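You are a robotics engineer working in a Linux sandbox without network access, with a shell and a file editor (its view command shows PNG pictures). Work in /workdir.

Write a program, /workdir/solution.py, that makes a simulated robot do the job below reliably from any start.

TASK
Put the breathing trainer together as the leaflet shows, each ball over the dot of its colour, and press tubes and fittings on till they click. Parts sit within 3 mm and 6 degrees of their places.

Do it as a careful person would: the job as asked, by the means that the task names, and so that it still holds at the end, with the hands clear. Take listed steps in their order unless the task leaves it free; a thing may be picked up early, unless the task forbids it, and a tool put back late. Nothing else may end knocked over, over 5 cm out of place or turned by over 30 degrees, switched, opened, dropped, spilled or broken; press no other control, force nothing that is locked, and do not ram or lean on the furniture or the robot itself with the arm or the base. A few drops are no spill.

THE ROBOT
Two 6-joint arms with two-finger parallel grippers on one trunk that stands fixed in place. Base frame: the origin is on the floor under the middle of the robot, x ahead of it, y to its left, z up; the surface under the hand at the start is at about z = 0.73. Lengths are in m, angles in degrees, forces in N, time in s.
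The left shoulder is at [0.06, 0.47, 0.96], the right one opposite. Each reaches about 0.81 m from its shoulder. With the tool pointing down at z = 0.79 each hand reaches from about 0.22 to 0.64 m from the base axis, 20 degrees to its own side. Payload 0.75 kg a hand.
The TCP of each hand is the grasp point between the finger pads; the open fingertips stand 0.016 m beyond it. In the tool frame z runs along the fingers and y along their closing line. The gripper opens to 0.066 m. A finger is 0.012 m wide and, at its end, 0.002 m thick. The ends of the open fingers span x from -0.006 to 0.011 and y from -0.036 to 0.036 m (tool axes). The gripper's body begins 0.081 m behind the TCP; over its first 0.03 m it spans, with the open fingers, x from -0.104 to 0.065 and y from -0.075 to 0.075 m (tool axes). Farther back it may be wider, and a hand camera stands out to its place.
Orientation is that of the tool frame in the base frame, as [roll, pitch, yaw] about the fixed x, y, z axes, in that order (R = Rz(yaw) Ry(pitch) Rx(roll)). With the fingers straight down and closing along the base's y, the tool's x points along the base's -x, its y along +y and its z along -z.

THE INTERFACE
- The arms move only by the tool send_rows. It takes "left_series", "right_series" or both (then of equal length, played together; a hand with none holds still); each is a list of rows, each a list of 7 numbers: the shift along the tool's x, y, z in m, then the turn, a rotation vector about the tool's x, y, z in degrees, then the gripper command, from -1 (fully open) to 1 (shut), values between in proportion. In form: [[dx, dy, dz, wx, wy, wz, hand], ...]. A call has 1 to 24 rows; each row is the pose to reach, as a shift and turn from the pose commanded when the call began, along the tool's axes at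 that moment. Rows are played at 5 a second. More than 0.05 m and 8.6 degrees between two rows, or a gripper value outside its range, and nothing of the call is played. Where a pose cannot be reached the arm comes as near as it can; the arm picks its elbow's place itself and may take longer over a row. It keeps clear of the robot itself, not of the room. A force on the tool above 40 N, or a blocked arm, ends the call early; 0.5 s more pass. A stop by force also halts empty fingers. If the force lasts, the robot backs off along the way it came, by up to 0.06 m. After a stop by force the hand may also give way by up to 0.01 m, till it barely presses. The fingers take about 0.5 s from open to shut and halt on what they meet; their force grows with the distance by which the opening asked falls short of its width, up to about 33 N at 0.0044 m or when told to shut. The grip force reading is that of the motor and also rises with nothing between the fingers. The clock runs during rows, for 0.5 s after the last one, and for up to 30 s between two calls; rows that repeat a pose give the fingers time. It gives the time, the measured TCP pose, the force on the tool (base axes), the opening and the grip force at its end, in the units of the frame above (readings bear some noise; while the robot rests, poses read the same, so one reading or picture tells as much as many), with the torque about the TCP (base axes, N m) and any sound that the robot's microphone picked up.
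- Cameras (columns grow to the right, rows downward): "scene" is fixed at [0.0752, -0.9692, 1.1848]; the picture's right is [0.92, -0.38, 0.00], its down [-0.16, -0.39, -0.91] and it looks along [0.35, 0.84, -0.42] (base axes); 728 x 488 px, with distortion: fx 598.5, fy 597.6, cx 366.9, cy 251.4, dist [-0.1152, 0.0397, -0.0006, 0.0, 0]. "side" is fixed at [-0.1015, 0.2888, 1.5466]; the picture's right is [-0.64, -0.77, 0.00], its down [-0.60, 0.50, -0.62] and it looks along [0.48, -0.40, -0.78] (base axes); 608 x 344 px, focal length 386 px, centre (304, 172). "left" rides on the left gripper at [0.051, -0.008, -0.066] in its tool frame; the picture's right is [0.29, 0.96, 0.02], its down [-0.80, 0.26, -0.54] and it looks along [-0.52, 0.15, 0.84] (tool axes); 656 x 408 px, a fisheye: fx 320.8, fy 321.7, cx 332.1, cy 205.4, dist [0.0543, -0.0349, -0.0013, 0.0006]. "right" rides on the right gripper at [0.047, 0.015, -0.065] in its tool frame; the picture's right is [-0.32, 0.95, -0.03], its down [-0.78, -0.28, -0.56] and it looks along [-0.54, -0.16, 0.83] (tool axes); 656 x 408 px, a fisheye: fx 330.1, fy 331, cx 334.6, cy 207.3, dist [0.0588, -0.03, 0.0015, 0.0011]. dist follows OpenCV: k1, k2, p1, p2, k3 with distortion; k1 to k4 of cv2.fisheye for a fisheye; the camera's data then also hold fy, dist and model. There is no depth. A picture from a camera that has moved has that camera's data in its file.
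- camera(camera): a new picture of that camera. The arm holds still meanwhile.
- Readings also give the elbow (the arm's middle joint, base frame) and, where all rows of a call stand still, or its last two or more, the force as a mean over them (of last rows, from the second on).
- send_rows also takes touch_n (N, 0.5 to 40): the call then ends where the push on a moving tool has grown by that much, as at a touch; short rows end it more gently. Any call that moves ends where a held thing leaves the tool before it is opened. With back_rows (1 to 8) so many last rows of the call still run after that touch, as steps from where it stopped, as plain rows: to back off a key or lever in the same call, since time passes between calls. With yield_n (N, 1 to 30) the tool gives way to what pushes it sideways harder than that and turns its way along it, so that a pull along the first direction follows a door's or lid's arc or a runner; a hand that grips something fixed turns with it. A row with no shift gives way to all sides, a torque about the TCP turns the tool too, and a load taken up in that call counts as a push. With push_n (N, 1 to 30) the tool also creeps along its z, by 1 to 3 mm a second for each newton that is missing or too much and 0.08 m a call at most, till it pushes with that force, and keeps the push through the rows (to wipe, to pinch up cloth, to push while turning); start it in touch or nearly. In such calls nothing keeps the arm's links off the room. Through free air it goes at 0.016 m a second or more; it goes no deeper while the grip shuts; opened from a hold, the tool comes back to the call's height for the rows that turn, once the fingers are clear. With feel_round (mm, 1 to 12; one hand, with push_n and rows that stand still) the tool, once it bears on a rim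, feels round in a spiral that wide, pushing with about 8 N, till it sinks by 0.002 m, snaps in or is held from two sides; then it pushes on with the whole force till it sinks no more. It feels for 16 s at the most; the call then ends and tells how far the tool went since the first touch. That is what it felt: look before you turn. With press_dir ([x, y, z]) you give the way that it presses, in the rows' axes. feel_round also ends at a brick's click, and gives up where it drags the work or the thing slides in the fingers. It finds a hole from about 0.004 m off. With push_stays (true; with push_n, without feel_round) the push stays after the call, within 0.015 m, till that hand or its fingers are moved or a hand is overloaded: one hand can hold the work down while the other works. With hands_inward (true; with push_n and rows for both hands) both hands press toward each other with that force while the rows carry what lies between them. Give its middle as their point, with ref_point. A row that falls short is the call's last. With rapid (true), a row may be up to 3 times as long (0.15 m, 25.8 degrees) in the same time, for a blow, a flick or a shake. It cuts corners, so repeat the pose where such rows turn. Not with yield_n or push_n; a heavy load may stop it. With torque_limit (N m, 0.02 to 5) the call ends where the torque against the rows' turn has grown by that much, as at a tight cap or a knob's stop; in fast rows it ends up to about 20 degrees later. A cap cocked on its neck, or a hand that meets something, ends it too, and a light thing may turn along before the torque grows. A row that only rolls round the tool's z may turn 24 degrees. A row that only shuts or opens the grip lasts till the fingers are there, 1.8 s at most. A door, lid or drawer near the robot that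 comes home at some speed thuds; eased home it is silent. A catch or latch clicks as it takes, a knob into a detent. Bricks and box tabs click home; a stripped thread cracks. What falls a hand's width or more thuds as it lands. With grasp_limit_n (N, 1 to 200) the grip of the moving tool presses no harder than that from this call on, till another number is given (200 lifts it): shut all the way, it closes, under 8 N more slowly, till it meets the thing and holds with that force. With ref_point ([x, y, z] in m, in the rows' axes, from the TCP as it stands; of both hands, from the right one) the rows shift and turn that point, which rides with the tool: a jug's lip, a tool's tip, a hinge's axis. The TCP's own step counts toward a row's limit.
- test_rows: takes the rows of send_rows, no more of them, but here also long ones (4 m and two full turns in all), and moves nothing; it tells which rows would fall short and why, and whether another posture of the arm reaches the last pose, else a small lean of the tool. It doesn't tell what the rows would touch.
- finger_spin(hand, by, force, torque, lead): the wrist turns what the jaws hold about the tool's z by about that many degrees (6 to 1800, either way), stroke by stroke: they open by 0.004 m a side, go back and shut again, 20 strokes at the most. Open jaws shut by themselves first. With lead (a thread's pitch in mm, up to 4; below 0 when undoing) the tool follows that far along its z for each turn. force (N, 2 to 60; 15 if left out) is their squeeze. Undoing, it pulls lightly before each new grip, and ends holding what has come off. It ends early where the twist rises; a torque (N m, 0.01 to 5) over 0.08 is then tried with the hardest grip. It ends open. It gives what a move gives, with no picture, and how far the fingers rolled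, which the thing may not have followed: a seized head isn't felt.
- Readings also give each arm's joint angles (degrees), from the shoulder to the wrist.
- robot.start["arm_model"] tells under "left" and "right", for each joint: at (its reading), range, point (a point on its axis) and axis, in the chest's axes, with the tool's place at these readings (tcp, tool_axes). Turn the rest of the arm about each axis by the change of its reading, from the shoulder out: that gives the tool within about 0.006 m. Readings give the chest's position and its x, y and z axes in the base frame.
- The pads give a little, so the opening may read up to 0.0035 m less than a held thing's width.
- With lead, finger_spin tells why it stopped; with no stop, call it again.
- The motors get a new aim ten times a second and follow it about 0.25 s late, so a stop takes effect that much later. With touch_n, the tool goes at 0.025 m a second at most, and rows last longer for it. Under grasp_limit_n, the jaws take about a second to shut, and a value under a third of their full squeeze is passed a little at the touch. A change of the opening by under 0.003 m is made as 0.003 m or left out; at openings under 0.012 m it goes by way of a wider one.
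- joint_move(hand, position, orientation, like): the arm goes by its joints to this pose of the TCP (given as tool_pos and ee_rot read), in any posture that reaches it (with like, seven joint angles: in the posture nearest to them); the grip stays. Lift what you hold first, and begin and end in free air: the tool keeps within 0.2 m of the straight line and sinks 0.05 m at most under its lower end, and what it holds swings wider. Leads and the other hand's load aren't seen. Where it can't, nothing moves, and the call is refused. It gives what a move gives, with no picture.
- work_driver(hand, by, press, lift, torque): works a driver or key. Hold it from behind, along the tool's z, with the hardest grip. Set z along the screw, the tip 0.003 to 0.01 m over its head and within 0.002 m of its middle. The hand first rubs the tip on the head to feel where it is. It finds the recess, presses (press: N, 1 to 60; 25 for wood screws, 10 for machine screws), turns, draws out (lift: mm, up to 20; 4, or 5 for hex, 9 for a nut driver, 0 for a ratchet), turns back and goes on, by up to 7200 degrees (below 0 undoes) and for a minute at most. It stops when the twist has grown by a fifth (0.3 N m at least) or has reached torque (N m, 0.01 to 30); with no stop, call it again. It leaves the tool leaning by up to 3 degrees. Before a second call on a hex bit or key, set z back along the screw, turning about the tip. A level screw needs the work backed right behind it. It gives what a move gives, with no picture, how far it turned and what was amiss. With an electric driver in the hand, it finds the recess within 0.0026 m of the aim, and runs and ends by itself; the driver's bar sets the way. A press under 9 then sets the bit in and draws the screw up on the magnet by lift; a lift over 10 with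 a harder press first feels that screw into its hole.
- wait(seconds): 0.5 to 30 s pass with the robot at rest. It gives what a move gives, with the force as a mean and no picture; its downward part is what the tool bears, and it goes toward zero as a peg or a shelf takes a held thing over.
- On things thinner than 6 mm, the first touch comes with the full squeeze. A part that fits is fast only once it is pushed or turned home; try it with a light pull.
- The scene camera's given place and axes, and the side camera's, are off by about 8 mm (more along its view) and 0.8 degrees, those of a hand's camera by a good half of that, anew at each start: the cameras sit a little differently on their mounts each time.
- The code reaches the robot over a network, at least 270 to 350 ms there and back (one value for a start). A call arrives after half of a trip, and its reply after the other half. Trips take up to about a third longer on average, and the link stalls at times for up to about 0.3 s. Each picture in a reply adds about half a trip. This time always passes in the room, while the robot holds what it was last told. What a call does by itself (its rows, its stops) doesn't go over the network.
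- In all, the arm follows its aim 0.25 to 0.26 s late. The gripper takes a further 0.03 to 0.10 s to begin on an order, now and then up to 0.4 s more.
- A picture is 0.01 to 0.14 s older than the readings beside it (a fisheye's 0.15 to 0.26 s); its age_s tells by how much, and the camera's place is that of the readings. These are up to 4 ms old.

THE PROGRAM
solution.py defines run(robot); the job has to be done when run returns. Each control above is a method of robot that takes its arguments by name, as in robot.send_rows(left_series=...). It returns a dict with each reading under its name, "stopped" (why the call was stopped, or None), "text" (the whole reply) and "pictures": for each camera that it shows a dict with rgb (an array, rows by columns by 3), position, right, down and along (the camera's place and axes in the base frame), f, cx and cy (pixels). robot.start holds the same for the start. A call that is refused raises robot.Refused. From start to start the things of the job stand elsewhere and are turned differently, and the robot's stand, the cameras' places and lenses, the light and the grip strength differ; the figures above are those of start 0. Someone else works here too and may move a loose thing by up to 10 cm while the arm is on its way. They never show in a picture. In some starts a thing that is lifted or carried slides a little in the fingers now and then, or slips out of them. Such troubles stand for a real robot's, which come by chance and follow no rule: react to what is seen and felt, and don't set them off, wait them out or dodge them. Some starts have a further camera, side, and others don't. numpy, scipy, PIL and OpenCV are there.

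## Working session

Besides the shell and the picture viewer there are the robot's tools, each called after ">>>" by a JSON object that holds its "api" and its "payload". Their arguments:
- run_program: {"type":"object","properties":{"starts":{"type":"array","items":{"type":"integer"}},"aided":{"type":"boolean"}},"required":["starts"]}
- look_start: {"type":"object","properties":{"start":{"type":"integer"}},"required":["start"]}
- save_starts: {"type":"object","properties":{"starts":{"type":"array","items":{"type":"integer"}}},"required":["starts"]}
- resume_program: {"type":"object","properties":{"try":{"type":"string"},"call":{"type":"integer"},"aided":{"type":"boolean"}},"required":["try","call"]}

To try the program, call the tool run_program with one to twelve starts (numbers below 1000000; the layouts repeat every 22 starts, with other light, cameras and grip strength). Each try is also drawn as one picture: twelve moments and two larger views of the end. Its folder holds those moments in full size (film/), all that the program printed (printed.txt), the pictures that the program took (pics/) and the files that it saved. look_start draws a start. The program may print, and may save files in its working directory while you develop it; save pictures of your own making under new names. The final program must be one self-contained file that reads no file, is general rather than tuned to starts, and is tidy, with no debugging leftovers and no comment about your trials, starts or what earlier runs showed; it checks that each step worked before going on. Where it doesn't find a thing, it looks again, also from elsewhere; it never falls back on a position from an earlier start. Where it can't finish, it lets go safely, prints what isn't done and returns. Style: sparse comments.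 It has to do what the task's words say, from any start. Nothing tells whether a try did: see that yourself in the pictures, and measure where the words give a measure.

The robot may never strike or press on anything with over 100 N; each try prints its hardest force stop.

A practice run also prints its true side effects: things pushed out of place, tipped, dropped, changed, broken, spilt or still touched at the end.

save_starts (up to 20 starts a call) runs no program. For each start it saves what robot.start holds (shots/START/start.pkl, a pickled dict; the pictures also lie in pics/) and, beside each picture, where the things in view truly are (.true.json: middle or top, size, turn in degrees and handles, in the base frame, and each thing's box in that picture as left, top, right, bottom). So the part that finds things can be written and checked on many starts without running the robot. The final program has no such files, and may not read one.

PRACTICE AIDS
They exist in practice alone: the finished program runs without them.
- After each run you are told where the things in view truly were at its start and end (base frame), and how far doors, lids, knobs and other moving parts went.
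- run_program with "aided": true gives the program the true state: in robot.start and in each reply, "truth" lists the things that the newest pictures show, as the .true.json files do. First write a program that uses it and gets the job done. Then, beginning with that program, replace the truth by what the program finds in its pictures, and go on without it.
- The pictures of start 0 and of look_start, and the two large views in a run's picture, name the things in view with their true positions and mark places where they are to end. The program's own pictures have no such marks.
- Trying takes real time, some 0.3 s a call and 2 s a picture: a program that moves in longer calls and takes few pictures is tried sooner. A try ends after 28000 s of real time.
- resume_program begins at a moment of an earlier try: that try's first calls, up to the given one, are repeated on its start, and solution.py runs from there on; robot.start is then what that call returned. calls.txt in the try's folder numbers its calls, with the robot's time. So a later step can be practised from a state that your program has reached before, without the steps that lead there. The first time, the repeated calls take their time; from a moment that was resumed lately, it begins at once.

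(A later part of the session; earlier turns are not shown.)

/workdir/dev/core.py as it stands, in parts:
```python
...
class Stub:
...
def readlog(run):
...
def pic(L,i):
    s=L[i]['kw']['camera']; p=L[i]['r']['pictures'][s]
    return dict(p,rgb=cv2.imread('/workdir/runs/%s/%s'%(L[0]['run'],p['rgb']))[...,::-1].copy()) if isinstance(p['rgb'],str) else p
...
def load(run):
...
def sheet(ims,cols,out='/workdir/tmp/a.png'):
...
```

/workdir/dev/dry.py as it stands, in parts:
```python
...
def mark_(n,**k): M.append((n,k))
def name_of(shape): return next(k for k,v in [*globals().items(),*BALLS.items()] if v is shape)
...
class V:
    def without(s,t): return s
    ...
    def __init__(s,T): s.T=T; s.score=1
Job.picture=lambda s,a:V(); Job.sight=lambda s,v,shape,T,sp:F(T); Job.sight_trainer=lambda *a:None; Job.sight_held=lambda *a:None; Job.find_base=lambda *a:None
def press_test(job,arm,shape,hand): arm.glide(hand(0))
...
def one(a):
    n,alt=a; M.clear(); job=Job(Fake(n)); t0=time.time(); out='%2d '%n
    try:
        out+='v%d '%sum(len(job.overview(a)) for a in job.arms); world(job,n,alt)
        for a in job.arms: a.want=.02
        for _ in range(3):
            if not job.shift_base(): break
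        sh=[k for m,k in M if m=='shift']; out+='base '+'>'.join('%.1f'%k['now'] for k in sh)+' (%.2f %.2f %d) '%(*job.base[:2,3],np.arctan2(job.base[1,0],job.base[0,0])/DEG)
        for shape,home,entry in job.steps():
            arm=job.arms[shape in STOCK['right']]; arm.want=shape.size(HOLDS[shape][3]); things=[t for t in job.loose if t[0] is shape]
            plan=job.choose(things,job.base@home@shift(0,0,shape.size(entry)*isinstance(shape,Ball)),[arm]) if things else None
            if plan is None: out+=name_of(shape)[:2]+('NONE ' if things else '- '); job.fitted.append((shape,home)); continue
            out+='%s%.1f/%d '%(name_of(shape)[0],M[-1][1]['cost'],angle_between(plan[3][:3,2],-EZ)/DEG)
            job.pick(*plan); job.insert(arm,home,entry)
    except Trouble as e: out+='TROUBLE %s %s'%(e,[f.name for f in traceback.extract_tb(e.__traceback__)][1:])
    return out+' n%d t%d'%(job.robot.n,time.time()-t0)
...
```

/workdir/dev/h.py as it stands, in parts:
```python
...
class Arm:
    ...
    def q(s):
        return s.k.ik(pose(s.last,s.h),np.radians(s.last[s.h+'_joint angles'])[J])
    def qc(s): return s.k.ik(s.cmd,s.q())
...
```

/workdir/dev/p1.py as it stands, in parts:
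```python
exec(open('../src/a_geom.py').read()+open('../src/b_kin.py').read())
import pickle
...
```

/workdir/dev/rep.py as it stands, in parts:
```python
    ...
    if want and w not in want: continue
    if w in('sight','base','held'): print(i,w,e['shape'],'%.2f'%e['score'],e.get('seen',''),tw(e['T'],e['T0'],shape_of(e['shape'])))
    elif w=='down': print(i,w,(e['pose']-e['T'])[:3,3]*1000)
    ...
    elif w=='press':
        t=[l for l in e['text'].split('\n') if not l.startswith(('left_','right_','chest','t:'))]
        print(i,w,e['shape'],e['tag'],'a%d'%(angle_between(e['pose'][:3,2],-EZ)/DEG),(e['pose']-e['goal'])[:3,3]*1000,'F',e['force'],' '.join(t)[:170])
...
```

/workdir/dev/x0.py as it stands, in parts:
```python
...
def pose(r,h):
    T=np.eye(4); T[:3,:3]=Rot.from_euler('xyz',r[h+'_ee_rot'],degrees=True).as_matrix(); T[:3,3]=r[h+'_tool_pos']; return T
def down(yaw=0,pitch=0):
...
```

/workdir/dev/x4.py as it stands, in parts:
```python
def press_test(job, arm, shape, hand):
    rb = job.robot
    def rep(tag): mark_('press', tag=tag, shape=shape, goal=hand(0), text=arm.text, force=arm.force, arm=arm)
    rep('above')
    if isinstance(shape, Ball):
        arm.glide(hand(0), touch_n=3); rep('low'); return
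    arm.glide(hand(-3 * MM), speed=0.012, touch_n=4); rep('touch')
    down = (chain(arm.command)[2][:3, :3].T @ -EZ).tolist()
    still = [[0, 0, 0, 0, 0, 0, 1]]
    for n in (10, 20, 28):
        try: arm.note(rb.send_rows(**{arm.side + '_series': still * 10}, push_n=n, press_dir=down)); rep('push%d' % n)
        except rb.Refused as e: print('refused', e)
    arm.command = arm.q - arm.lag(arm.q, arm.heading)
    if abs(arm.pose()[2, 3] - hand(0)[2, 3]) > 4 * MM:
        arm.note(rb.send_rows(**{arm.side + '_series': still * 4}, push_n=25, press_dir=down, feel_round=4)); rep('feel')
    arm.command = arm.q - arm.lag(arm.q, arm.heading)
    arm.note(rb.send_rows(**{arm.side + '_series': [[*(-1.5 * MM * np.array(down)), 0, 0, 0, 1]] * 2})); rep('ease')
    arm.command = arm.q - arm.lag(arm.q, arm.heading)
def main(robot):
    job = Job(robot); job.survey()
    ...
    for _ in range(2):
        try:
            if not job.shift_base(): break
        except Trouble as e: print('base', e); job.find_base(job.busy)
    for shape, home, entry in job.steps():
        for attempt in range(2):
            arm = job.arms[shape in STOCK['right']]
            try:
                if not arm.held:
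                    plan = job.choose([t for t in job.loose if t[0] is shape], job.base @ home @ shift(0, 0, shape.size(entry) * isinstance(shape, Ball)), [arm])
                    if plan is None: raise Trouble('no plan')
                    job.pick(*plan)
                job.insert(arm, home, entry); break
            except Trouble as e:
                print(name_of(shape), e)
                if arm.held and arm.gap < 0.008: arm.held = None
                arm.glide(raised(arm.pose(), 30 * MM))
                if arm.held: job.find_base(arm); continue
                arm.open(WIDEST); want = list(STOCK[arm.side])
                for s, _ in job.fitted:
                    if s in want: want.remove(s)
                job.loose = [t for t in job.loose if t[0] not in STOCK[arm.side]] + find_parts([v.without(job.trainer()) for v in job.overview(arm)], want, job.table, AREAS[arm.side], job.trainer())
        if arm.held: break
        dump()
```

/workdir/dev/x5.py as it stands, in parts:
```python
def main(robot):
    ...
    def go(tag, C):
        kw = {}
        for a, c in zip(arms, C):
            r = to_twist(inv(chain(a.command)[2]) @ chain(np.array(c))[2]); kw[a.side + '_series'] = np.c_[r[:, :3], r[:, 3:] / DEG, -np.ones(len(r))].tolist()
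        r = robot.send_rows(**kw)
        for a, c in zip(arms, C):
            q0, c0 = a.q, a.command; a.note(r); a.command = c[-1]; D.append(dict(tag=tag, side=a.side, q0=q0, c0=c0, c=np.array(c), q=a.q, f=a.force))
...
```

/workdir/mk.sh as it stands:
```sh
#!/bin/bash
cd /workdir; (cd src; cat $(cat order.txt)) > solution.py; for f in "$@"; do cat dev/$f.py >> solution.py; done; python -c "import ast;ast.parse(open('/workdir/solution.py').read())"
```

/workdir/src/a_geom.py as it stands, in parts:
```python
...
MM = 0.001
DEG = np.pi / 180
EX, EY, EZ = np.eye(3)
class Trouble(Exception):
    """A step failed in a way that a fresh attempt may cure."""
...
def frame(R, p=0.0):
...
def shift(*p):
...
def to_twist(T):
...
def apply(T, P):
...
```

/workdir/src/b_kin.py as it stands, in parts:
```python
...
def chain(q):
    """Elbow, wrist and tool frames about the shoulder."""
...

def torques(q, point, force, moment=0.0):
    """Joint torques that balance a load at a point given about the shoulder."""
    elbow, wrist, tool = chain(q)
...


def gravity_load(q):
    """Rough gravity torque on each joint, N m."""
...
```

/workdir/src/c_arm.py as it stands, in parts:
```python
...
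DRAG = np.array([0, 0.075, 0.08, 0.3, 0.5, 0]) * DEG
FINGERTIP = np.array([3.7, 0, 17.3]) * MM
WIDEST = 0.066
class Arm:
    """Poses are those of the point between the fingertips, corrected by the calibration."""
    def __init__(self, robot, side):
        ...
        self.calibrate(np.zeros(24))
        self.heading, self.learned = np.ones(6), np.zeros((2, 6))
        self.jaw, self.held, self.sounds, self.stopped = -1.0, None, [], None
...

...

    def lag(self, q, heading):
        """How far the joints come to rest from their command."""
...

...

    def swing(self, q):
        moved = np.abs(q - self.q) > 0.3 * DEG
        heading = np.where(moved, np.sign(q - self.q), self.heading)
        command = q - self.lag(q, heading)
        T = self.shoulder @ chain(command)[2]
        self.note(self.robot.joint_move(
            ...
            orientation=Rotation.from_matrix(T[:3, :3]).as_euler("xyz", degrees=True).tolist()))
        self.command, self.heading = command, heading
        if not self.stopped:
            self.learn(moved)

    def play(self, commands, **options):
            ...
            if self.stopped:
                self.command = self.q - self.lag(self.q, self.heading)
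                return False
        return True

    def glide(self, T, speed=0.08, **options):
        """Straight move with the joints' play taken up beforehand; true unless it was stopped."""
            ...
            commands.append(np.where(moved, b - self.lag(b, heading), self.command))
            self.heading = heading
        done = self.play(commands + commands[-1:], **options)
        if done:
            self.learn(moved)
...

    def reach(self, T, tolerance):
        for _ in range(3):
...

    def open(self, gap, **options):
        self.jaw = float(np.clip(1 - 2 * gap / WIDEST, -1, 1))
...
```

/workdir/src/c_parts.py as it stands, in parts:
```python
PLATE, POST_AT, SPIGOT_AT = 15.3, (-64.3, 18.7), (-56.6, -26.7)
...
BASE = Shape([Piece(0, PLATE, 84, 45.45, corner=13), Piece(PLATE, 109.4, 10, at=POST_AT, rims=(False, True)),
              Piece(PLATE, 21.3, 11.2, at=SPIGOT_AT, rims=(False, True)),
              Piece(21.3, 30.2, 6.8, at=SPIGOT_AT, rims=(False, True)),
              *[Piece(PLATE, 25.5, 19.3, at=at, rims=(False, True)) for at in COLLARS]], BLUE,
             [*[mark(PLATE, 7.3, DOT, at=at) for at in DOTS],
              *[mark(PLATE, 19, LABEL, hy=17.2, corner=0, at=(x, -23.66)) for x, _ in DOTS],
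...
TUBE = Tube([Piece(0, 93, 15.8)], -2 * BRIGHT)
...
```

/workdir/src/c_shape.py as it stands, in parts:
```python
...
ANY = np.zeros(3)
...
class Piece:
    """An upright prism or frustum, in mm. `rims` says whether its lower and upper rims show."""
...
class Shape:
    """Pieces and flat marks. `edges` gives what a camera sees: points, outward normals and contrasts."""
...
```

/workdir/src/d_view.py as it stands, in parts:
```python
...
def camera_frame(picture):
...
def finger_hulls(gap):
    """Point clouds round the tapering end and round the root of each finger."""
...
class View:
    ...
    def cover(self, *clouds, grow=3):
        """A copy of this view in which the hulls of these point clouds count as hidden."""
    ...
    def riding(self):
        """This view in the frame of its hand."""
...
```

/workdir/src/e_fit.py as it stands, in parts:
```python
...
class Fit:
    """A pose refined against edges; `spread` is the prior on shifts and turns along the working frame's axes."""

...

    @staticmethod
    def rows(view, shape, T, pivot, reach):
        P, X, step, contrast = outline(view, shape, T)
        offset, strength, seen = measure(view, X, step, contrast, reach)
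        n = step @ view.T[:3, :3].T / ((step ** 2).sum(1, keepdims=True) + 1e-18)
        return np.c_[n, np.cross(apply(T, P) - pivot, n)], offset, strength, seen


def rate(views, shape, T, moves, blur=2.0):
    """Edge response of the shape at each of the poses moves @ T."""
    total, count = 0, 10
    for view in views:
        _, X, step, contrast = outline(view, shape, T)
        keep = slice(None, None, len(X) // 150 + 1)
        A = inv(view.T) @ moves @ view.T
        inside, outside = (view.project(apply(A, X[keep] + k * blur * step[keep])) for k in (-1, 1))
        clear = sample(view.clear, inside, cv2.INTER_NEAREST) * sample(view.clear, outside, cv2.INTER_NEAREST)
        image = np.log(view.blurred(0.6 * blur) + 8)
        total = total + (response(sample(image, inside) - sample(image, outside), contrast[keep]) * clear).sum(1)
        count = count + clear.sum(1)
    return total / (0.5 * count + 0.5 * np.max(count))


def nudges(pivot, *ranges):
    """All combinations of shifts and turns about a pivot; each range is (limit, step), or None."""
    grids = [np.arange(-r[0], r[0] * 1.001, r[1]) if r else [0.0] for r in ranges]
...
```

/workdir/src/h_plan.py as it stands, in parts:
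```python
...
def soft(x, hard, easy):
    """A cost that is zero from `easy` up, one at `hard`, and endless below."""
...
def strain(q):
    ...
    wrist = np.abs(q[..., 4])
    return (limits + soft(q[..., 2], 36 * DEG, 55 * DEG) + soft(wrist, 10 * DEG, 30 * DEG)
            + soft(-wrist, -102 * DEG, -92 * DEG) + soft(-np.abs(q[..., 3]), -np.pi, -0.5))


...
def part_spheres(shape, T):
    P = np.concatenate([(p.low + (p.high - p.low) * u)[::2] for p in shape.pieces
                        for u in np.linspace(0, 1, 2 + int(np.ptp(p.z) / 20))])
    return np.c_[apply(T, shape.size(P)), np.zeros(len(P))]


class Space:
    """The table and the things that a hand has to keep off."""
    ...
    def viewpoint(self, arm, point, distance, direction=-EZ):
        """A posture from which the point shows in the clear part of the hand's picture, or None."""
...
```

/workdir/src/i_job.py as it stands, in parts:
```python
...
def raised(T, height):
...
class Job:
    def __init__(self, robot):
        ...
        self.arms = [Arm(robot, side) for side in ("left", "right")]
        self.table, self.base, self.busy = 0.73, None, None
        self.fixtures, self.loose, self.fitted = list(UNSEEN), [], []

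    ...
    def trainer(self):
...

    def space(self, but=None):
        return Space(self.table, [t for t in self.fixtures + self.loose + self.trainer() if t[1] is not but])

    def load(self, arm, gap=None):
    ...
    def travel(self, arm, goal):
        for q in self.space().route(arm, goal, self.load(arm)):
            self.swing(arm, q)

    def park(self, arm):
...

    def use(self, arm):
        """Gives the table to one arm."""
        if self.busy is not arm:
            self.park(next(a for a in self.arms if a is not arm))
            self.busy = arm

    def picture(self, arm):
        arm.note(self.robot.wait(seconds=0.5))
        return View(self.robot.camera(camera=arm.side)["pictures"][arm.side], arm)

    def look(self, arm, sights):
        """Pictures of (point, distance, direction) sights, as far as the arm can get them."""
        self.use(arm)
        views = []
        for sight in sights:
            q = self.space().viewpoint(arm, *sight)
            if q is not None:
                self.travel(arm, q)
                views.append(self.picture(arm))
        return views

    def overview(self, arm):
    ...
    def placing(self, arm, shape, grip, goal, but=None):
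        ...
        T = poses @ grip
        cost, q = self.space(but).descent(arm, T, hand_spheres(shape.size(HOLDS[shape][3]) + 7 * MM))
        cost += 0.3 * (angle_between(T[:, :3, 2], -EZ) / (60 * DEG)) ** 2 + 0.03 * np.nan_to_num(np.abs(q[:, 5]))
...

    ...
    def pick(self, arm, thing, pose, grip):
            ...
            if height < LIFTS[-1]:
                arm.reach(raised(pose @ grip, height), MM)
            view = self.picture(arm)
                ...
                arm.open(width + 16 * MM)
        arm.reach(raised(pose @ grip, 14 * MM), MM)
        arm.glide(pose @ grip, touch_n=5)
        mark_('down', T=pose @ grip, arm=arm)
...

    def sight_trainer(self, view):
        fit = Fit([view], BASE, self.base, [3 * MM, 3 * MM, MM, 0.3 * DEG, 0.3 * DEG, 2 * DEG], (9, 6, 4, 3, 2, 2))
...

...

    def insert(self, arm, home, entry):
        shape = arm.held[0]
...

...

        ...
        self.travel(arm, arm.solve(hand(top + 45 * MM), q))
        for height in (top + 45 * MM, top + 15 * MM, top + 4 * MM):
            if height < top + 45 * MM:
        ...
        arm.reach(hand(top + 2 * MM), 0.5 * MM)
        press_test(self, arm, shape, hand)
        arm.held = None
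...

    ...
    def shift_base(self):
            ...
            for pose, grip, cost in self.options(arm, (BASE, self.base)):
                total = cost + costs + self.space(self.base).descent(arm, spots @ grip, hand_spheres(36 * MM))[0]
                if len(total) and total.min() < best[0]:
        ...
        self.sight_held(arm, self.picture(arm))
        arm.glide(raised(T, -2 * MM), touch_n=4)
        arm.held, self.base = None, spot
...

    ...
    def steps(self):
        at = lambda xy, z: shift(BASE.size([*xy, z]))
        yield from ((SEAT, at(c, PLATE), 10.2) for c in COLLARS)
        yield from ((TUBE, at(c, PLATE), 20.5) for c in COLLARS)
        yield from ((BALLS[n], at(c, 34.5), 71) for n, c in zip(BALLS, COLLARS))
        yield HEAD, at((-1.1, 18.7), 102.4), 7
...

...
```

```bash
cd /workdir/dev && cat > k2.py <<'E'
from core import *
D=pickle.load(open(sorted(glob.glob('../runs/*/D.pkl'))[-1],'rb')); ims=[]
for side in('left','right'):
    A=[d for d in D if d['tag']=='A' and d['side']==side]; c=np.array([d['c'][-1] for d in A])/DEG; q=np.array([d['q'] for d in A])/DEG
    print(side,q[0],gravity_load(q[0]*DEG))
    for j in range(6):
        im=np.full((260,260,3),255,'u1'); k=220/np.ptp(c[:,j]); P=np.c_[20+(c[:,j]-c[:,j].min())*k,130-(q[:,j]-(q[:,j].max()+q[:,j].min())/2)*k].astype(int)
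        cv2.polylines(im,[P],False,(200,0,0)); [cv2.circle(im,tuple(map(int,p)),1,(0,0,255),-1) for p in P]; cv2.putText(im,'%s j%d span %.1f'%(side,j,np.ptp(c[:,j])),(3,12),0,.4,(0,0,0)); ims.append(im)
    for tag in 'BCD':
        A=[d for d in D if d['tag']==tag and d['side']==side]; e=np.array([d['q']-d['c'][-1] for d in A])/DEG; mv=np.array([d['q']-d['q0'] for d in A])/DEG
        if tag=='D': print(tag,' | '.join('%.2f~%.2f'%(e[:,j].mean(),e[:,j].std()) for j in range(6)))
        else: print(tag,' | '.join('%.2f~%.2f %.2f~%.2f'%tuple(f(e[s*mv[:,j]>.1,j]) for s in(1,-1) for f in(np.mean,np.std)) for j in range(6)))
sheet(ims,6)
E
python k2.py
```

```text
left [-49.73  48.75  46.16   0.09  84.88 -49.34] [ 0.    9.7   3.96 -0.    0.    0.  ]
B -0.02~0.07 0.24~0.07 | 0.55~0.17 2.30~0.21 | 0.19~0.42 0.45~0.26 | -0.18~0.11 0.10~0.13 | 0.01~0.25 0.23~0.27 | 0.14~0.10 0.27~0.11
C -0.07~0.06 0.28~0.07 | 0.54~0.12 2.20~0.17 | 0.30~0.24 0.38~0.27 | -0.18~0.10 0.08~0.14 | 0.12~0.24 0.17~0.26 | 0.13~0.16 0.36~0.13
D 0.09~0.06 | 1.33~0.16 | 0.44~0.23 | -0.01~0.07 | 0.12~0.26 | 0.17~0.10
right [ 23.37  16.24 118.41 -95.87  17.8  111.79] [ 0.    6.37  3.32  0.15 -0.2   0.  ]
B -0.05~0.09 0.14~0.07 | 0.33~0.07 1.70~0.08 | -0.11~0.14 0.58~0.10 | 0.69~0.62 0.34~0.54 | -0.22~0.19 0.20~0.15 | -0.09~0.52 -0.61~0.68
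C -0.09~0.06 0.14~0.07 | 0.37~0.06 1.79~0.06 | -0.08~0.11 0.52~0.10 | 0.21~0.75 -0.05~0.77 | -0.25~0.11 0.20~0.15 | -0.01~0.90 -0.14~0.67
D -0.01~0.05 | 1.03~0.06 | 0.27~0.08 | 0.07~0.67 | -0.03~0.12 | 0.04~0.68
```

View /workdir/tmp/a.png

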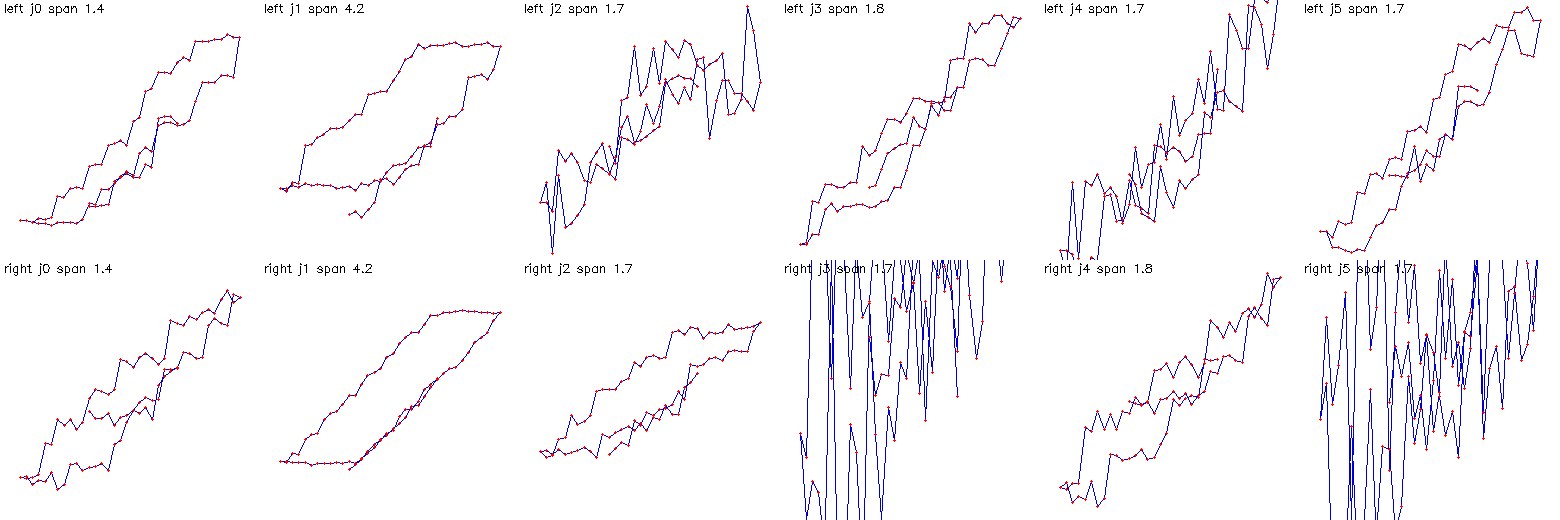

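```bash
cd /workdir/dev && cat > k3.py <<'E'
from core import *
L=readlog('011_start118'); D=pickle.load(open('../runs/011_start118/D.pkl','rb')); R=[e['r'] for e in L if e['n']=='send_rows']; ims=[]
for side in('left','right'):
    a=Arm(Stub(L[0]['r']),side); Ds=[d for d in D if d['side']==side]
    J=np.array([np.delete(r[side+'_joint angles'],2)*DEG*a.mirror for r in R]); T=a.shoulder@chain(J)[2]
    Tr=np.array([frame(Rotation.from_euler('xyz',r[side+'_ee_rot'],degrees=True).as_matrix(),r[side+'_tool_pos']) for r in R]); d=to_twist(inv(T)@Tr)
    print(side,'pose-vs-joints',d.mean(0)*np.repeat([1000,1/DEG],3),d.std(0)*np.repeat([1000,1/DEG],3))
    c=np.array([d['c'][-1] for d in Ds])/DEG; q=J/DEG; tag=np.array([d['tag'] for d in Ds]); mv=np.diff(q,axis=0,prepend=q[:1]); e=q-c
    for j in range(6):
        cc,qq=c[tag=='A',j],q[tag=='A',j]
        im=np.full((260,260,3),255,'u1'); k=220/np.ptp(cc); P=np.c_[20+(cc-cc.min())*k,130-(qq-(qq.max()+qq.min())/2)*k].astype(int)
        cv2.polylines(im,[P],False,(200,0,0)); [cv2.circle(im,tuple(map(int,p)),1,(0,0,255),-1) for p in P]; ims.append(im)
    for t in 'BC': print(t,' | '.join('%.2f~%.2f %.2f~%.2f'%tuple(f(e[(s*mv[:,j]>.15)&(tag==t),j]) for s in(1,-1) for f in(np.mean,np.std)) for j in range(6)))
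    print('D',' | '.join('%.2f~%.2f'%(e[tag=='D',j].mean(),e[tag=='D',j].std()) for j in range(6)))
    # which reading is closer to the dithered command
    m=tag=='D'; Tc=a.shoulder@chain((c[m]+e[m].mean(0))*DEG)[2]
    for n,X in(('joints',T),('pose',Tr)): print(n,to_twist(inv(Tc)@X[m]).std(0)*np.repeat([1000,1/DEG],3))
sheet(ims,6)
L=readlog(124)
for side in('left',):
    a=Arm(Stub(L[0]['r']),side); A=[];B=[]
    for i,e in enumerate(L):
        if e['n']=='camera' and e['kw']['camera']==side:
            r=L[i-1]['r']; C=camera_frame(e['r']['pictures'][side]); J=np.delete(r[side+'_joint angles'],2)*DEG*a.mirror
            A.append(to_twist(inv(a.shoulder@chain(J)[2])@C)); B.append(to_twist(inv(frame(Rotation.from_euler('xyz',r[side+'_ee_rot'],degrees=True).as_matrix(),r[side+'_tool_pos']))@C))
    print('cam vs joints',np.std(A,0)*np.repeat([1000,1/DEG],3),'cam vs pose',np.std(B,0)*np.repeat([1000,1/DEG],3), e and {k:v for k,v in L[i if L[i]['n']=='camera' else 3]['r'].get('pictures',{}).get(side,{}).items() if k!='rgb'})
print({k:v for k,v in [e for e in L if e['n']=='camera'][3]['r']['pictures']['left'].items() if k!='rgb'})
E
python k3.py
```

```text
left pose-vs-joints [ 0.07  0.03 -0.28  0.   -0.04 -0.04] [0.27 0.27 0.35 0.05 0.05 0.05]
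B -0.01~0.06 0.25~0.07 | 0.57~0.14 2.38~0.20 | 0.09~0.39 0.42~0.21 | -0.20~0.11 0.06~0.13 | 0.06~0.28 0.26~0.28 | 0.22~0.10 0.35~0.12
C -0.04~0.07 0.30~0.09 | 0.60~0.13 2.28~0.16 | 0.23~0.22 0.31~0.22 | -0.21~0.11 0.04~0.14 | 0.15~0.20 0.21~0.24 | 0.18~0.15 0.42~0.13
D 0.11~0.06 | 1.39~0.15 | 0.40~0.23 | -0.03~0.08 | 0.12~0.27 | 0.24~0.11
joints [0.55 0.71 1.97 0.14 0.14 0.13]
pose [0.53 0.63 1.87 0.13 0.11 0.11]
right pose-vs-joints [ 0.12 -0.02 -0.36  0.   -0.03  0.04] [0.33 0.26 0.17 0.05 0.05 0.05]
B -0.07~0.10 0.11~0.09 | 0.38~0.07 1.76~0.08 | -0.19~0.10 0.47~0.10 | 0.75~0.59 0.44~0.46 | -0.24~0.19 0.16~0.14 | -0.34~0.49 -0.84~0.55
C -0.12~0.07 0.12~0.08 | 0.42~0.07 1.84~0.08 | -0.15~0.11 0.44~0.11 | 0.33~0.78 0.12~0.75 | -0.30~0.11 0.18~0.17 | -0.23~0.85 -0.29~0.70
D -0.03~0.06 | 1.10~0.06 | 0.18~0.07 | 0.28~0.63 | -0.06~0.12 | -0.23~0.64
joints [0.64 0.65 0.35 0.14 0.17 0.17]
pose [0.73 0.58 0.31 0.15 0.18 0.17]
cam vs joints [0.25 0.29 0.31 0.05 0.04 0.05] cam vs pose [0.14 0.17 0.15 0.04 0.04 0.03] {}
{'position': array([0.52, 0.12, 1.06]), 'right': array([-0.93,  0.27, -0.25]), 'down': array([0.22, 0.96, 0.2 ]), 'along': array([ 0.29,  0.13, -0.95]), 'f': 349.4, 'cx': 339.0, 'cy': 192.7, 'fy': 350.4, 'dist': array([-0.01, -0.04,  0.  ,  0.  ]), 'model': 'fisheye', 'age_s': 0.194}
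```

View /workdir/tmp/a.png

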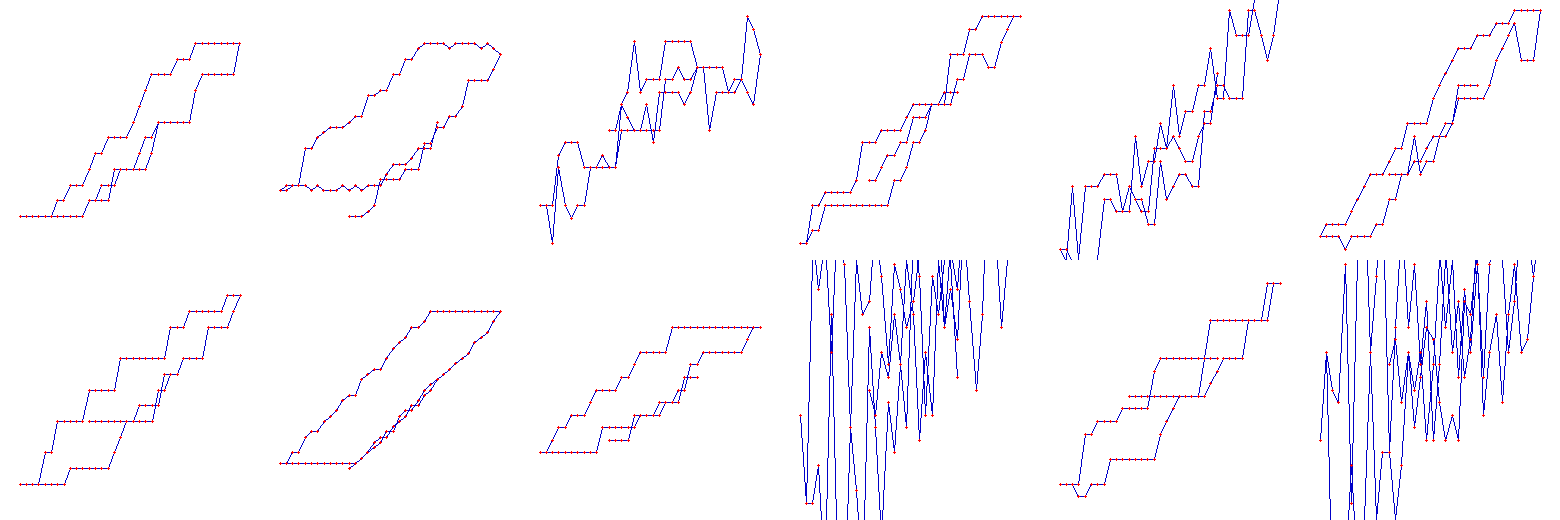

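```bash
cd /workdir/dev && cat > k4.py <<'E'
from core import *
L=readlog('011_start118'); D=pickle.load(open('../runs/011_start118/D.pkl','rb'))
for side in('left','right'):
    a=Arm(Stub(L[0]['r']),side); Ds=[d for d in D if d['side']==side]
    c=np.array([d['c'][-1] for d in Ds]); q=np.array([d['q'] for d in Ds]); tag=np.array([d['tag'] for d in Ds]); e=q-c; hd=np.sign(c-np.array([d['q0'] for d in Ds])+e[tag=='D'].mean(0))*(tag!='D')[:,None]
    print('repeat',np.std((q[10:25]-q[70:85])/DEG,0), 'same cmd',np.abs(c[10:15]-c[80:85]).max(),np.std((q[8:15]-q[78:85])/DEG,0))
    m=tag!='A'; c,q,e,hd=c[m],q[m],e[m],hd[m]
    for j in range(6): A=np.c_[hd[:,j],np.ones(len(e))]; q[:,j]-=A@np.linalg.lstsq(A,e[:,j],rcond=None)[0]
    def coords(q):
        T=a.shoulder@chain(q)[2]; R=Rotation.from_matrix(T[:,:3,:3]); eu=R.as_euler('xyz',degrees=True); eu[:,[0,2]]%=360
        return np.c_[T[:,:3,3]*1000,eu,q/DEG]
    U=coords(c); r=coords(q)-U; r-=r.mean(0)
    for k,n in enumerate('x y z roll pitch yaw j0 j1 j2 j3 j4 j5'.split()):
        S=1/np.arange(.15,12,.002); p=np.array([(r[:,k]*np.exp(2j*np.pi*U[:,k]/s)).mean()/r[:,k].std() for s in S]); i=np.abs(p).argmax()
        print('%s sd%.2f s=%.3f p=%.2f'%(n,r[:,k].std(),S[i],abs(p[i])),end=' | ')
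    print()
E
python k4.py
```

```text
repeat [0.11 0.36 0.38 0.15 0.34 0.21] same cmd 1.734723475976807e-18 [0.08 0.13 0.07 0.09 0.18 0.1 ]
x sd0.68 s=0.261 p=0.25 | y sd0.70 s=0.404 p=0.22 | z sd1.42 s=0.093 p=0.25 | roll sd0.19 s=0.149 p=0.25 | pitch sd0.18 s=0.171 p=0.21 | yaw sd0.12 s=0.483 p=0.21 | j0 sd0.07 s=0.246 p=0.24 | j1 sd0.17 s=0.119 p=0.23 | j2 sd0.30 s=0.084 p=0.18 | j3 sd0.11 s=0.551 p=0.16 | j4 sd0.27 s=0.257 p=0.24 | j5 sd0.12 s=0.186 p=0.20 | 
repeat [0.1  0.08 0.1  0.97 0.15 0.87] same cmd 0.0 [0.06 0.07 0.09 0.71 0.1  0.68]
x sd0.52 s=0.410 p=0.30 | y sd0.60 s=0.775 p=0.25 | z sd0.60 s=0.390 p=0.26 | roll sd0.27 s=0.108 p=0.26 | pitch sd0.17 s=0.095 p=0.27 | yaw sd0.31 s=0.120 p=0.23 | j0 sd0.08 s=0.169 p=0.20 | j1 sd0.07 s=0.272 p=0.20 | j2 sd0.10 s=0.207 p=0.18 | j3 sd0.70 s=0.126 p=0.22 | j4 sd0.14 s=0.126 p=0.22 | j5 sd0.70 s=0.311 p=0.14 | 
```

```bash
cd /workdir
python - <<'E'
import re
p='src/b_kin.py'; s=open(p).read()
a=s.index('def torques'); b=s.index('def gravity_load')
s=s[:a]+'''def jacobian(q, point=0 * EZ):
    """Shift of a point given in the tool's frame, and the tool's turn, for a turn of each joint."""
    elbow, wrist, tool = chain(q)
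    axes = np.array([EZ, elbow[:3, 1], elbow[:3, 1], wrist[:3, 2], wrist[:3, 1], tool[:3, 2]])
    origins = np.array([0 * EZ, 0 * EZ, elbow[:3, 3], *[wrist[:3, 3]] * 3])
    return np.c_[np.cross(axes, apply(tool, point) - origins), axes].T


'''+s[b:]
open(p,'w').write(s)
p='src/c_arm.py'; s=open(p).read()
a=s.index('SAG ='); b=s.index('FINGERTIP =')
s=s[:a]+'''# For each joint, in degrees: sag per N m, play, play per N m, bias, and the error of the reckoned command.
FRICTION = np.array([[0, 0.14, 0.11, 0.8, 0.8, 0], [0.12, 0.3, 0.1, 0.15, 0.2, 0.15], [0, 0.06, 0.06, 0.3, 0.4, 0],
                     [0] * 6, [0] * 6]).T * DEG
FRICTION_SPREAD = np.array([[0, 0.015, 0.03, 0.3, 0.3, 0], [0.05, 0.1, 0.08, 0.08, 0.08, 0.08], [0, 0.015, 0.02, 0.2, 0.2, 0],
                            [0.08] * 6, [0] * 6]).T * DEG
JITTER = np.array([0.55 * MM] * 3 + [0.15 * DEG] * 3)
'''+s[b:]
s=s.replace("self.heading, self.learned = np.ones(6), np.zeros((2, 6))","self.heading, self.friction, self.doubt = np.ones(6), FRICTION.copy(), np.eye(5) * FRICTION_SPREAD[:, None] ** 2")
a=s.index('    def lag('); b=s.index('    def swing')
s=s[:a]+'''    @staticmethod
    def terms(q, heading):
        load = gravity_load(q)
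        return np.c_[load, -heading, -heading * np.abs(load), np.ones((6, 2))]

    def lag(self, q, heading):
        """How far the joints come to rest from their command."""
        return (self.terms(q, heading) * self.friction).sum(1)

    def learn(self, moved):
        """Kalman update of the friction of the joints that moved."""
        terms = self.terms(self.q, self.heading)
        gain = np.einsum("jab,jb->ja", self.doubt, terms) * moved[:, None]
        variance = (gain * terms).sum(1) + np.square(inv(jacobian(self.q)) * JITTER).sum(1) + (0.08 * DEG) ** 2
        limit = 3 * np.sqrt(variance)
        miss = np.clip(self.q - self.command - self.lag(self.q, self.heading), -limit, limit)
        self.friction += gain * (miss / variance)[:, None]
        self.doubt -= gain[:, None] * gain[:, :, None] / variance[:, None, None]

    def reckon(self, command, doubt):
        self.friction[:, 4] = self.doubt[:, 4] = self.doubt[:, :, 4] = 0
        self.doubt[:, 4, 4] = doubt ** 2
        self.command = self.q - self.lag(self.q, self.heading) if command is None else command

'''+s[b:]
s=s.replace('''        command = q - self.lag(q, heading)
        T = self.shoulder''','''        command = q - self.lag(q, heading) + self.friction[:, 4]
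        T = self.shoulder''').replace("        self.command, self.heading = command, heading\n","        self.heading = heading\n        self.reckon(command, 0.08 * DEG)\n")
s=s.replace("                self.command = self.q - self.lag(self.q, self.heading)\n                return False","                self.reckon(None, 0.4 * DEG)\n                return False")
s=s.replace("moved = np.abs(q - self.q) > 0.3 * DEG","moved = np.abs(q - self.q) > 0.5 * DEG")
s=s.replace("            self.learn(moved)\n        return done","            self.learn(np.abs(self.q - path[0]) > 0.15 * DEG)\n        return done")
a=s.index('    def reach('); b=s.index('    def open')
s=s[:a]+'''    def lower(self, T, tolerance):
        """Comes down to a pose, never back up, until it is near enough sideways."""
        for spare in (1.5, 0.5, -0.5):
            if not self.glide(shift(0, 0, spare * MM) @ T):
                raise Trouble("a move was stopped")
            if norm((self.pose() - T)[:2, 3]) < tolerance:
                break

'''+s[b:]
open(p,'w').write(s)

p='src/h_plan.py'; s=open(p).read()
s=s.replace("PALM = ",'''OTHER_HAND = Shape([Piece(-85, 0, 34, 68, corner=0, top=(8, 38)), Piece(-155, -70, 95, 80, corner=30, at=(-24, 0)),
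                    Piece(-260, -150, 42)], ANY, scale=1.0)
FOREARM = Shape([Piece(0, 300, 45)], ANY, scale=1.0)
PALM = ''')
s=s.replace('''    P = np.concatenate([(p.low + (p.high - p.low) * u)[::2] for p in shape.pieces
                        for u in np.linspace(0, 1, 2 + int(np.ptp(p.z) / 20))])
''','''    P = [(p.low + (p.high - p.low) * u)[::2] for p in shape.pieces for u in np.linspace(0, 1, 2 + int(np.ptp(p.z) / 20))]
    sole = shape.pieces[0]
    P = np.concatenate(P + [sole.low[::2] * [1, u, 1] for u in np.arange(0, 0.9, 14 / sole.half[0, 1])])
''')
s=s.replace("soft(q[..., 2], 36 * DEG, 55 * DEG)","soft(q[..., 2], 36 * DEG, 62 * DEG)")
open(p,'w').write(s)

p='src/i_job.py'; s=open(p).read()
s=s.replace('''    def space(self, but=None):
        return Space(self.table, [t for t in self.fixtures + self.loose + self.trainer() if t[1] is not but])
''','''    def other(self, arm):
        return self.arms[arm is self.arms[0]]

    def space(self, arm, but=None):
        other = self.other(arm)
        limbs = [(OTHER_HAND, other.pose()), (FOREARM, other.root @ chain(other.q)[0])]
        return Space(self.table, [t for t in self.fixtures + self.loose + self.trainer() + limbs if t[1] is not but])
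''')
s=s.replace("self.space()","self.space(arm)").replace("self.space(but)","self.space(arm, but)").replace("self.space(self.base)","self.space(arm, self.base)")
a=s.index('    def use('); b=s.index('    def picture')
s=s[:a]+'''    def use(self, arm):
        """Gives the table to one arm."""
        if self.busy is not arm:
            self.park(self.other(arm))
            self.busy, self.watched = arm, None

    def watch(self, arm):
        """Has the other hand's camera look at the trainer from its own side."""
        self.use(arm)
        if self.watched is None or norm((self.watched - self.base)[:3, 3]) > 15 * MM:
            other = self.other(arm)
            way = self.base[:3, :3] @ {"left": (0.5, -0.85, -0.7), "right": (0.3, 0.95, -0.7)}[other.side]
            q = self.space(other).viewpoint(other, raised(self.base, 70 * MM)[:3, 3], 0.27, way)
            if q is not None:
                self.travel(other, q)
                self.watched = self.base

'''+s[b:]
s=s.replace("self.table, self.base, self.busy = 0.73, None, None","self.table, self.base, self.busy, self.watched = 0.73, None, None, None")
s=s.replace("arm.reach(raised(pose @ grip, height), MM)","arm.lower(raised(pose @ grip, height), 4 * MM)").replace("arm.reach(raised(pose @ grip, 14 * MM), MM)","arm.lower(raised(pose @ grip, 14 * MM), 1.5 * MM)").replace("arm.glide(pose @ grip, touch_n=5)","arm.glide(pose @ grip, touch_n=9)")
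a=s.index('    def sight_trainer'); b=s.index('    def insert')
s=s[:a]+'''    def sight_trainer(self, view, held):
        view = view.without([t for t in held + self.trainer()[1:] if t[0] is not TUBE])
        fit = Fit([view], BASE, self.base, [3 * MM, 3 * MM, 1.5 * MM, 0.3 * DEG, 0.3 * DEG, 2 * DEG], (9, 6, 4, 3, 2, 2))
        mark_('base', shape=BASE, T0=self.base, T=fit.T, score=fit.score, seen=fit.seen, arm=view.arm)
        return fit.T if fit.score > 0.4 and fit.support > 30 else None

    def sight_held(self, arm, view):
        shape, held = arm.held
        fit = Fit([view.riding()], shape, held, [1.5 * MM, 0.3 * MM, 1.5 * MM, 0.7 * DEG, 3 * DEG, 0.7 * DEG], (9, 6, 4, 3, 2, 2))
        mark_('held', shape=shape, T0=held, T=fit.T, score=fit.score, seen=fit.seen, arm=arm)
        if fit.score > 0.3:
            arm.held = shape, fit.T

    def align(self, arm):
        """Measures the held part against the base with both hands' cameras."""
        own = self.picture(arm)
        self.sight_held(arm, own)
        shape, pose = arm.held[0], arm.pose() @ arm.held[1]
        views = [own]
        if self.watched is not None:
            hand = [apply(arm.pose(), P) for P in (*finger_hulls(arm.gap), PALM[:10, :3] * [1.8, 1.3, 0.9])]
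            views.append(self.picture(self.other(arm)).cover(*hand))
        seen = [(v, T) for v, T in ((v, self.sight_trainer(v, [(shape, pose)])) for v in views) if T is not None]
        if not seen:
            raise Trouble("the base is no longer there")
        for view, T in seen:
            if view is own:
                self.base = T
            view.T = self.base @ inv(T) @ view.T
        fit = Fit([v for v, _ in seen], shape, pose, [1.5 * MM] * 3 + [2 * DEG] * 3, (6, 4, 3, 2, 2))
        mark_('joint', shape=shape, T0=pose, T=fit.T, score=fit.score, seen=fit.seen, arm=arm, cams={v.arm.side: v.T for v, _ in seen}, base=self.base)
        if fit.score > 0.3:
            arm.held = shape, inv(arm.pose()) @ fit.T

'''+s[b:]
a=s.index("        for height in (top + 45 * MM"); b=s.index("        press_test")
s=s[:a]+'''        self.align(arm)
        arm.lower(hand(top + 12 * MM), 3 * MM)
        self.align(arm)
        arm.lower(hand(top + 2.5 * MM), 0.8 * MM)
'''+s[b:]
s=s.replace('''        self.picture(arm)
        mark_('after', shape=shape, T=self.base @ home, arm=arm)
''','''        for a in self.arms:
            self.picture(a)
            mark_('after', shape=shape, T=self.base @ home, arm=a, base=self.base)
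''')
s=s.replace("at(c, PLATE), 10.2","at(c, 16.8), 8.7").replace("at(c, PLATE), 20.5","at(c, 16.8), 20.5").replace("at(c, 34.5), 71","at(c, 35.2), 71")
s=s.replace("        arm.glide(raised(T, -2 * MM), touch_n=4)","        arm.glide(raised(T, -2 * MM), touch_n=7)")
open(p,'w').write(s)
p='dev/x4.py'; s=open(p).read()
s=s.replace("speed=0.012, touch_n=4","speed=0.012, touch_n=6").replace("> 4 * MM:","> 3.5 * MM:").replace("arm.command = arm.q - arm.lag(arm.q, arm.heading)","arm.reckon(None, .4 * DEG)")
s=s.replace("rep('ease')\n","rep('ease')\n    job.align(arm); rep('seen')\n").replace("                if not arm.held:\n","                job.watch(arm)\n                if not arm.held:\n").replace("print(name_of(shape), e)","print(name_of(shape), e); mark_('note', text=str(e))")
s=s.replace("        if arm.held: break\n","        else: break\n")
open(p,'w').write(s)
p='dev/rep.py'; s=open(p).read()
s=s.replace("('sight','base','held'): print(i,w,e['shape']","('sight','base','held','joint'): print(i,w,e['side'][0],e['shape']").replace("('left_','right_','chest','t:')","('left','right','chest','t:','truth')")
open(p,'w').write(s)
p='dev/dry.py'; s=open(p).read()
s=s.replace("Job.sight_trainer=","Job.align=").replace("            plan=job.choose","            job.watch(arm); out+='' if job.watched is not None else 'NOWATCH '\n            plan=job.choose")
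open(p,'w').write(s)
E
cd dev; OMP_NUM_THREADS=1 timeout 550 python dry.py 0 8 14 19 0 5 3 2>&1 | tail -30; cd ..; ./mk.sh x4 log
```

```text
 8 v9 base 9.1>0.2 (0.33 -0.07 20) S0.7/10 S0.4/10 S0.5/10 T0.3/20 T1.2/60 T1.3/70 r0.9/0 y1.4/10 g1.4/20 H0.0/0 F0.1/10 N1.6/60 MONONE  n46 t5
14 v9 base 6.8>0.4 (0.42 0.00 10) S0.5/10 S0.4/10 S0.6/20 T1.2/60 T1.3/50 T1.8/70 r0.9/10 y1.2/10 g1.1/10 HENONE F0.1/10 N1.2/60 M2.9/99  n49 t5
19 v9 base 3.7>0.3 (0.36 -0.06 29) S0.7/20 S0.4/10 S0.5/10 T0.3/20 T0.3/20 TUNONE r1.4/20 y1.1/10 g1.0/0 H0.0/0 F0.1/10 N1.7/70 M3.1/89  n50 t4
 0 v9 base 18.7>3.0 (0.33 -0.16 20) S1.6/30 S1.3/30 S1.5/30 T1.4/50 T1.8/60 T2.3/70 r2.0/20 TROUBLE the place is out of reach ['insert'] n28 t5
 5 v9 base 1.9>0.5 (0.36 -0.07 20) S0.7/20 S0.6/20 S0.6/20 T1.2/60 T1.2/60 T1.4/60 r1.1/0 y1.0/10 g1.2/0 H0.1/0 F0.1/10 N1.1/60 M1.5/70  n49 t5
 3 v9 base 10.4>1.8 (0.42 -0.07 20) S1.1/30 S0.9/20 S1.1/30 T0.7/30 T1.8/60 T1.9/70 r1.8/20 y1.8/10 grNONE H0.1/10 F0.1/10 N1.6/40 M2.7/90  n50 t4
```

```bash
cd /workdir && sed -i 's/at(c, 35.2), 71/at(c, 35.2), 73/' src/i_job.py && ./mk.sh x4 log
```

```text
(no output)
```

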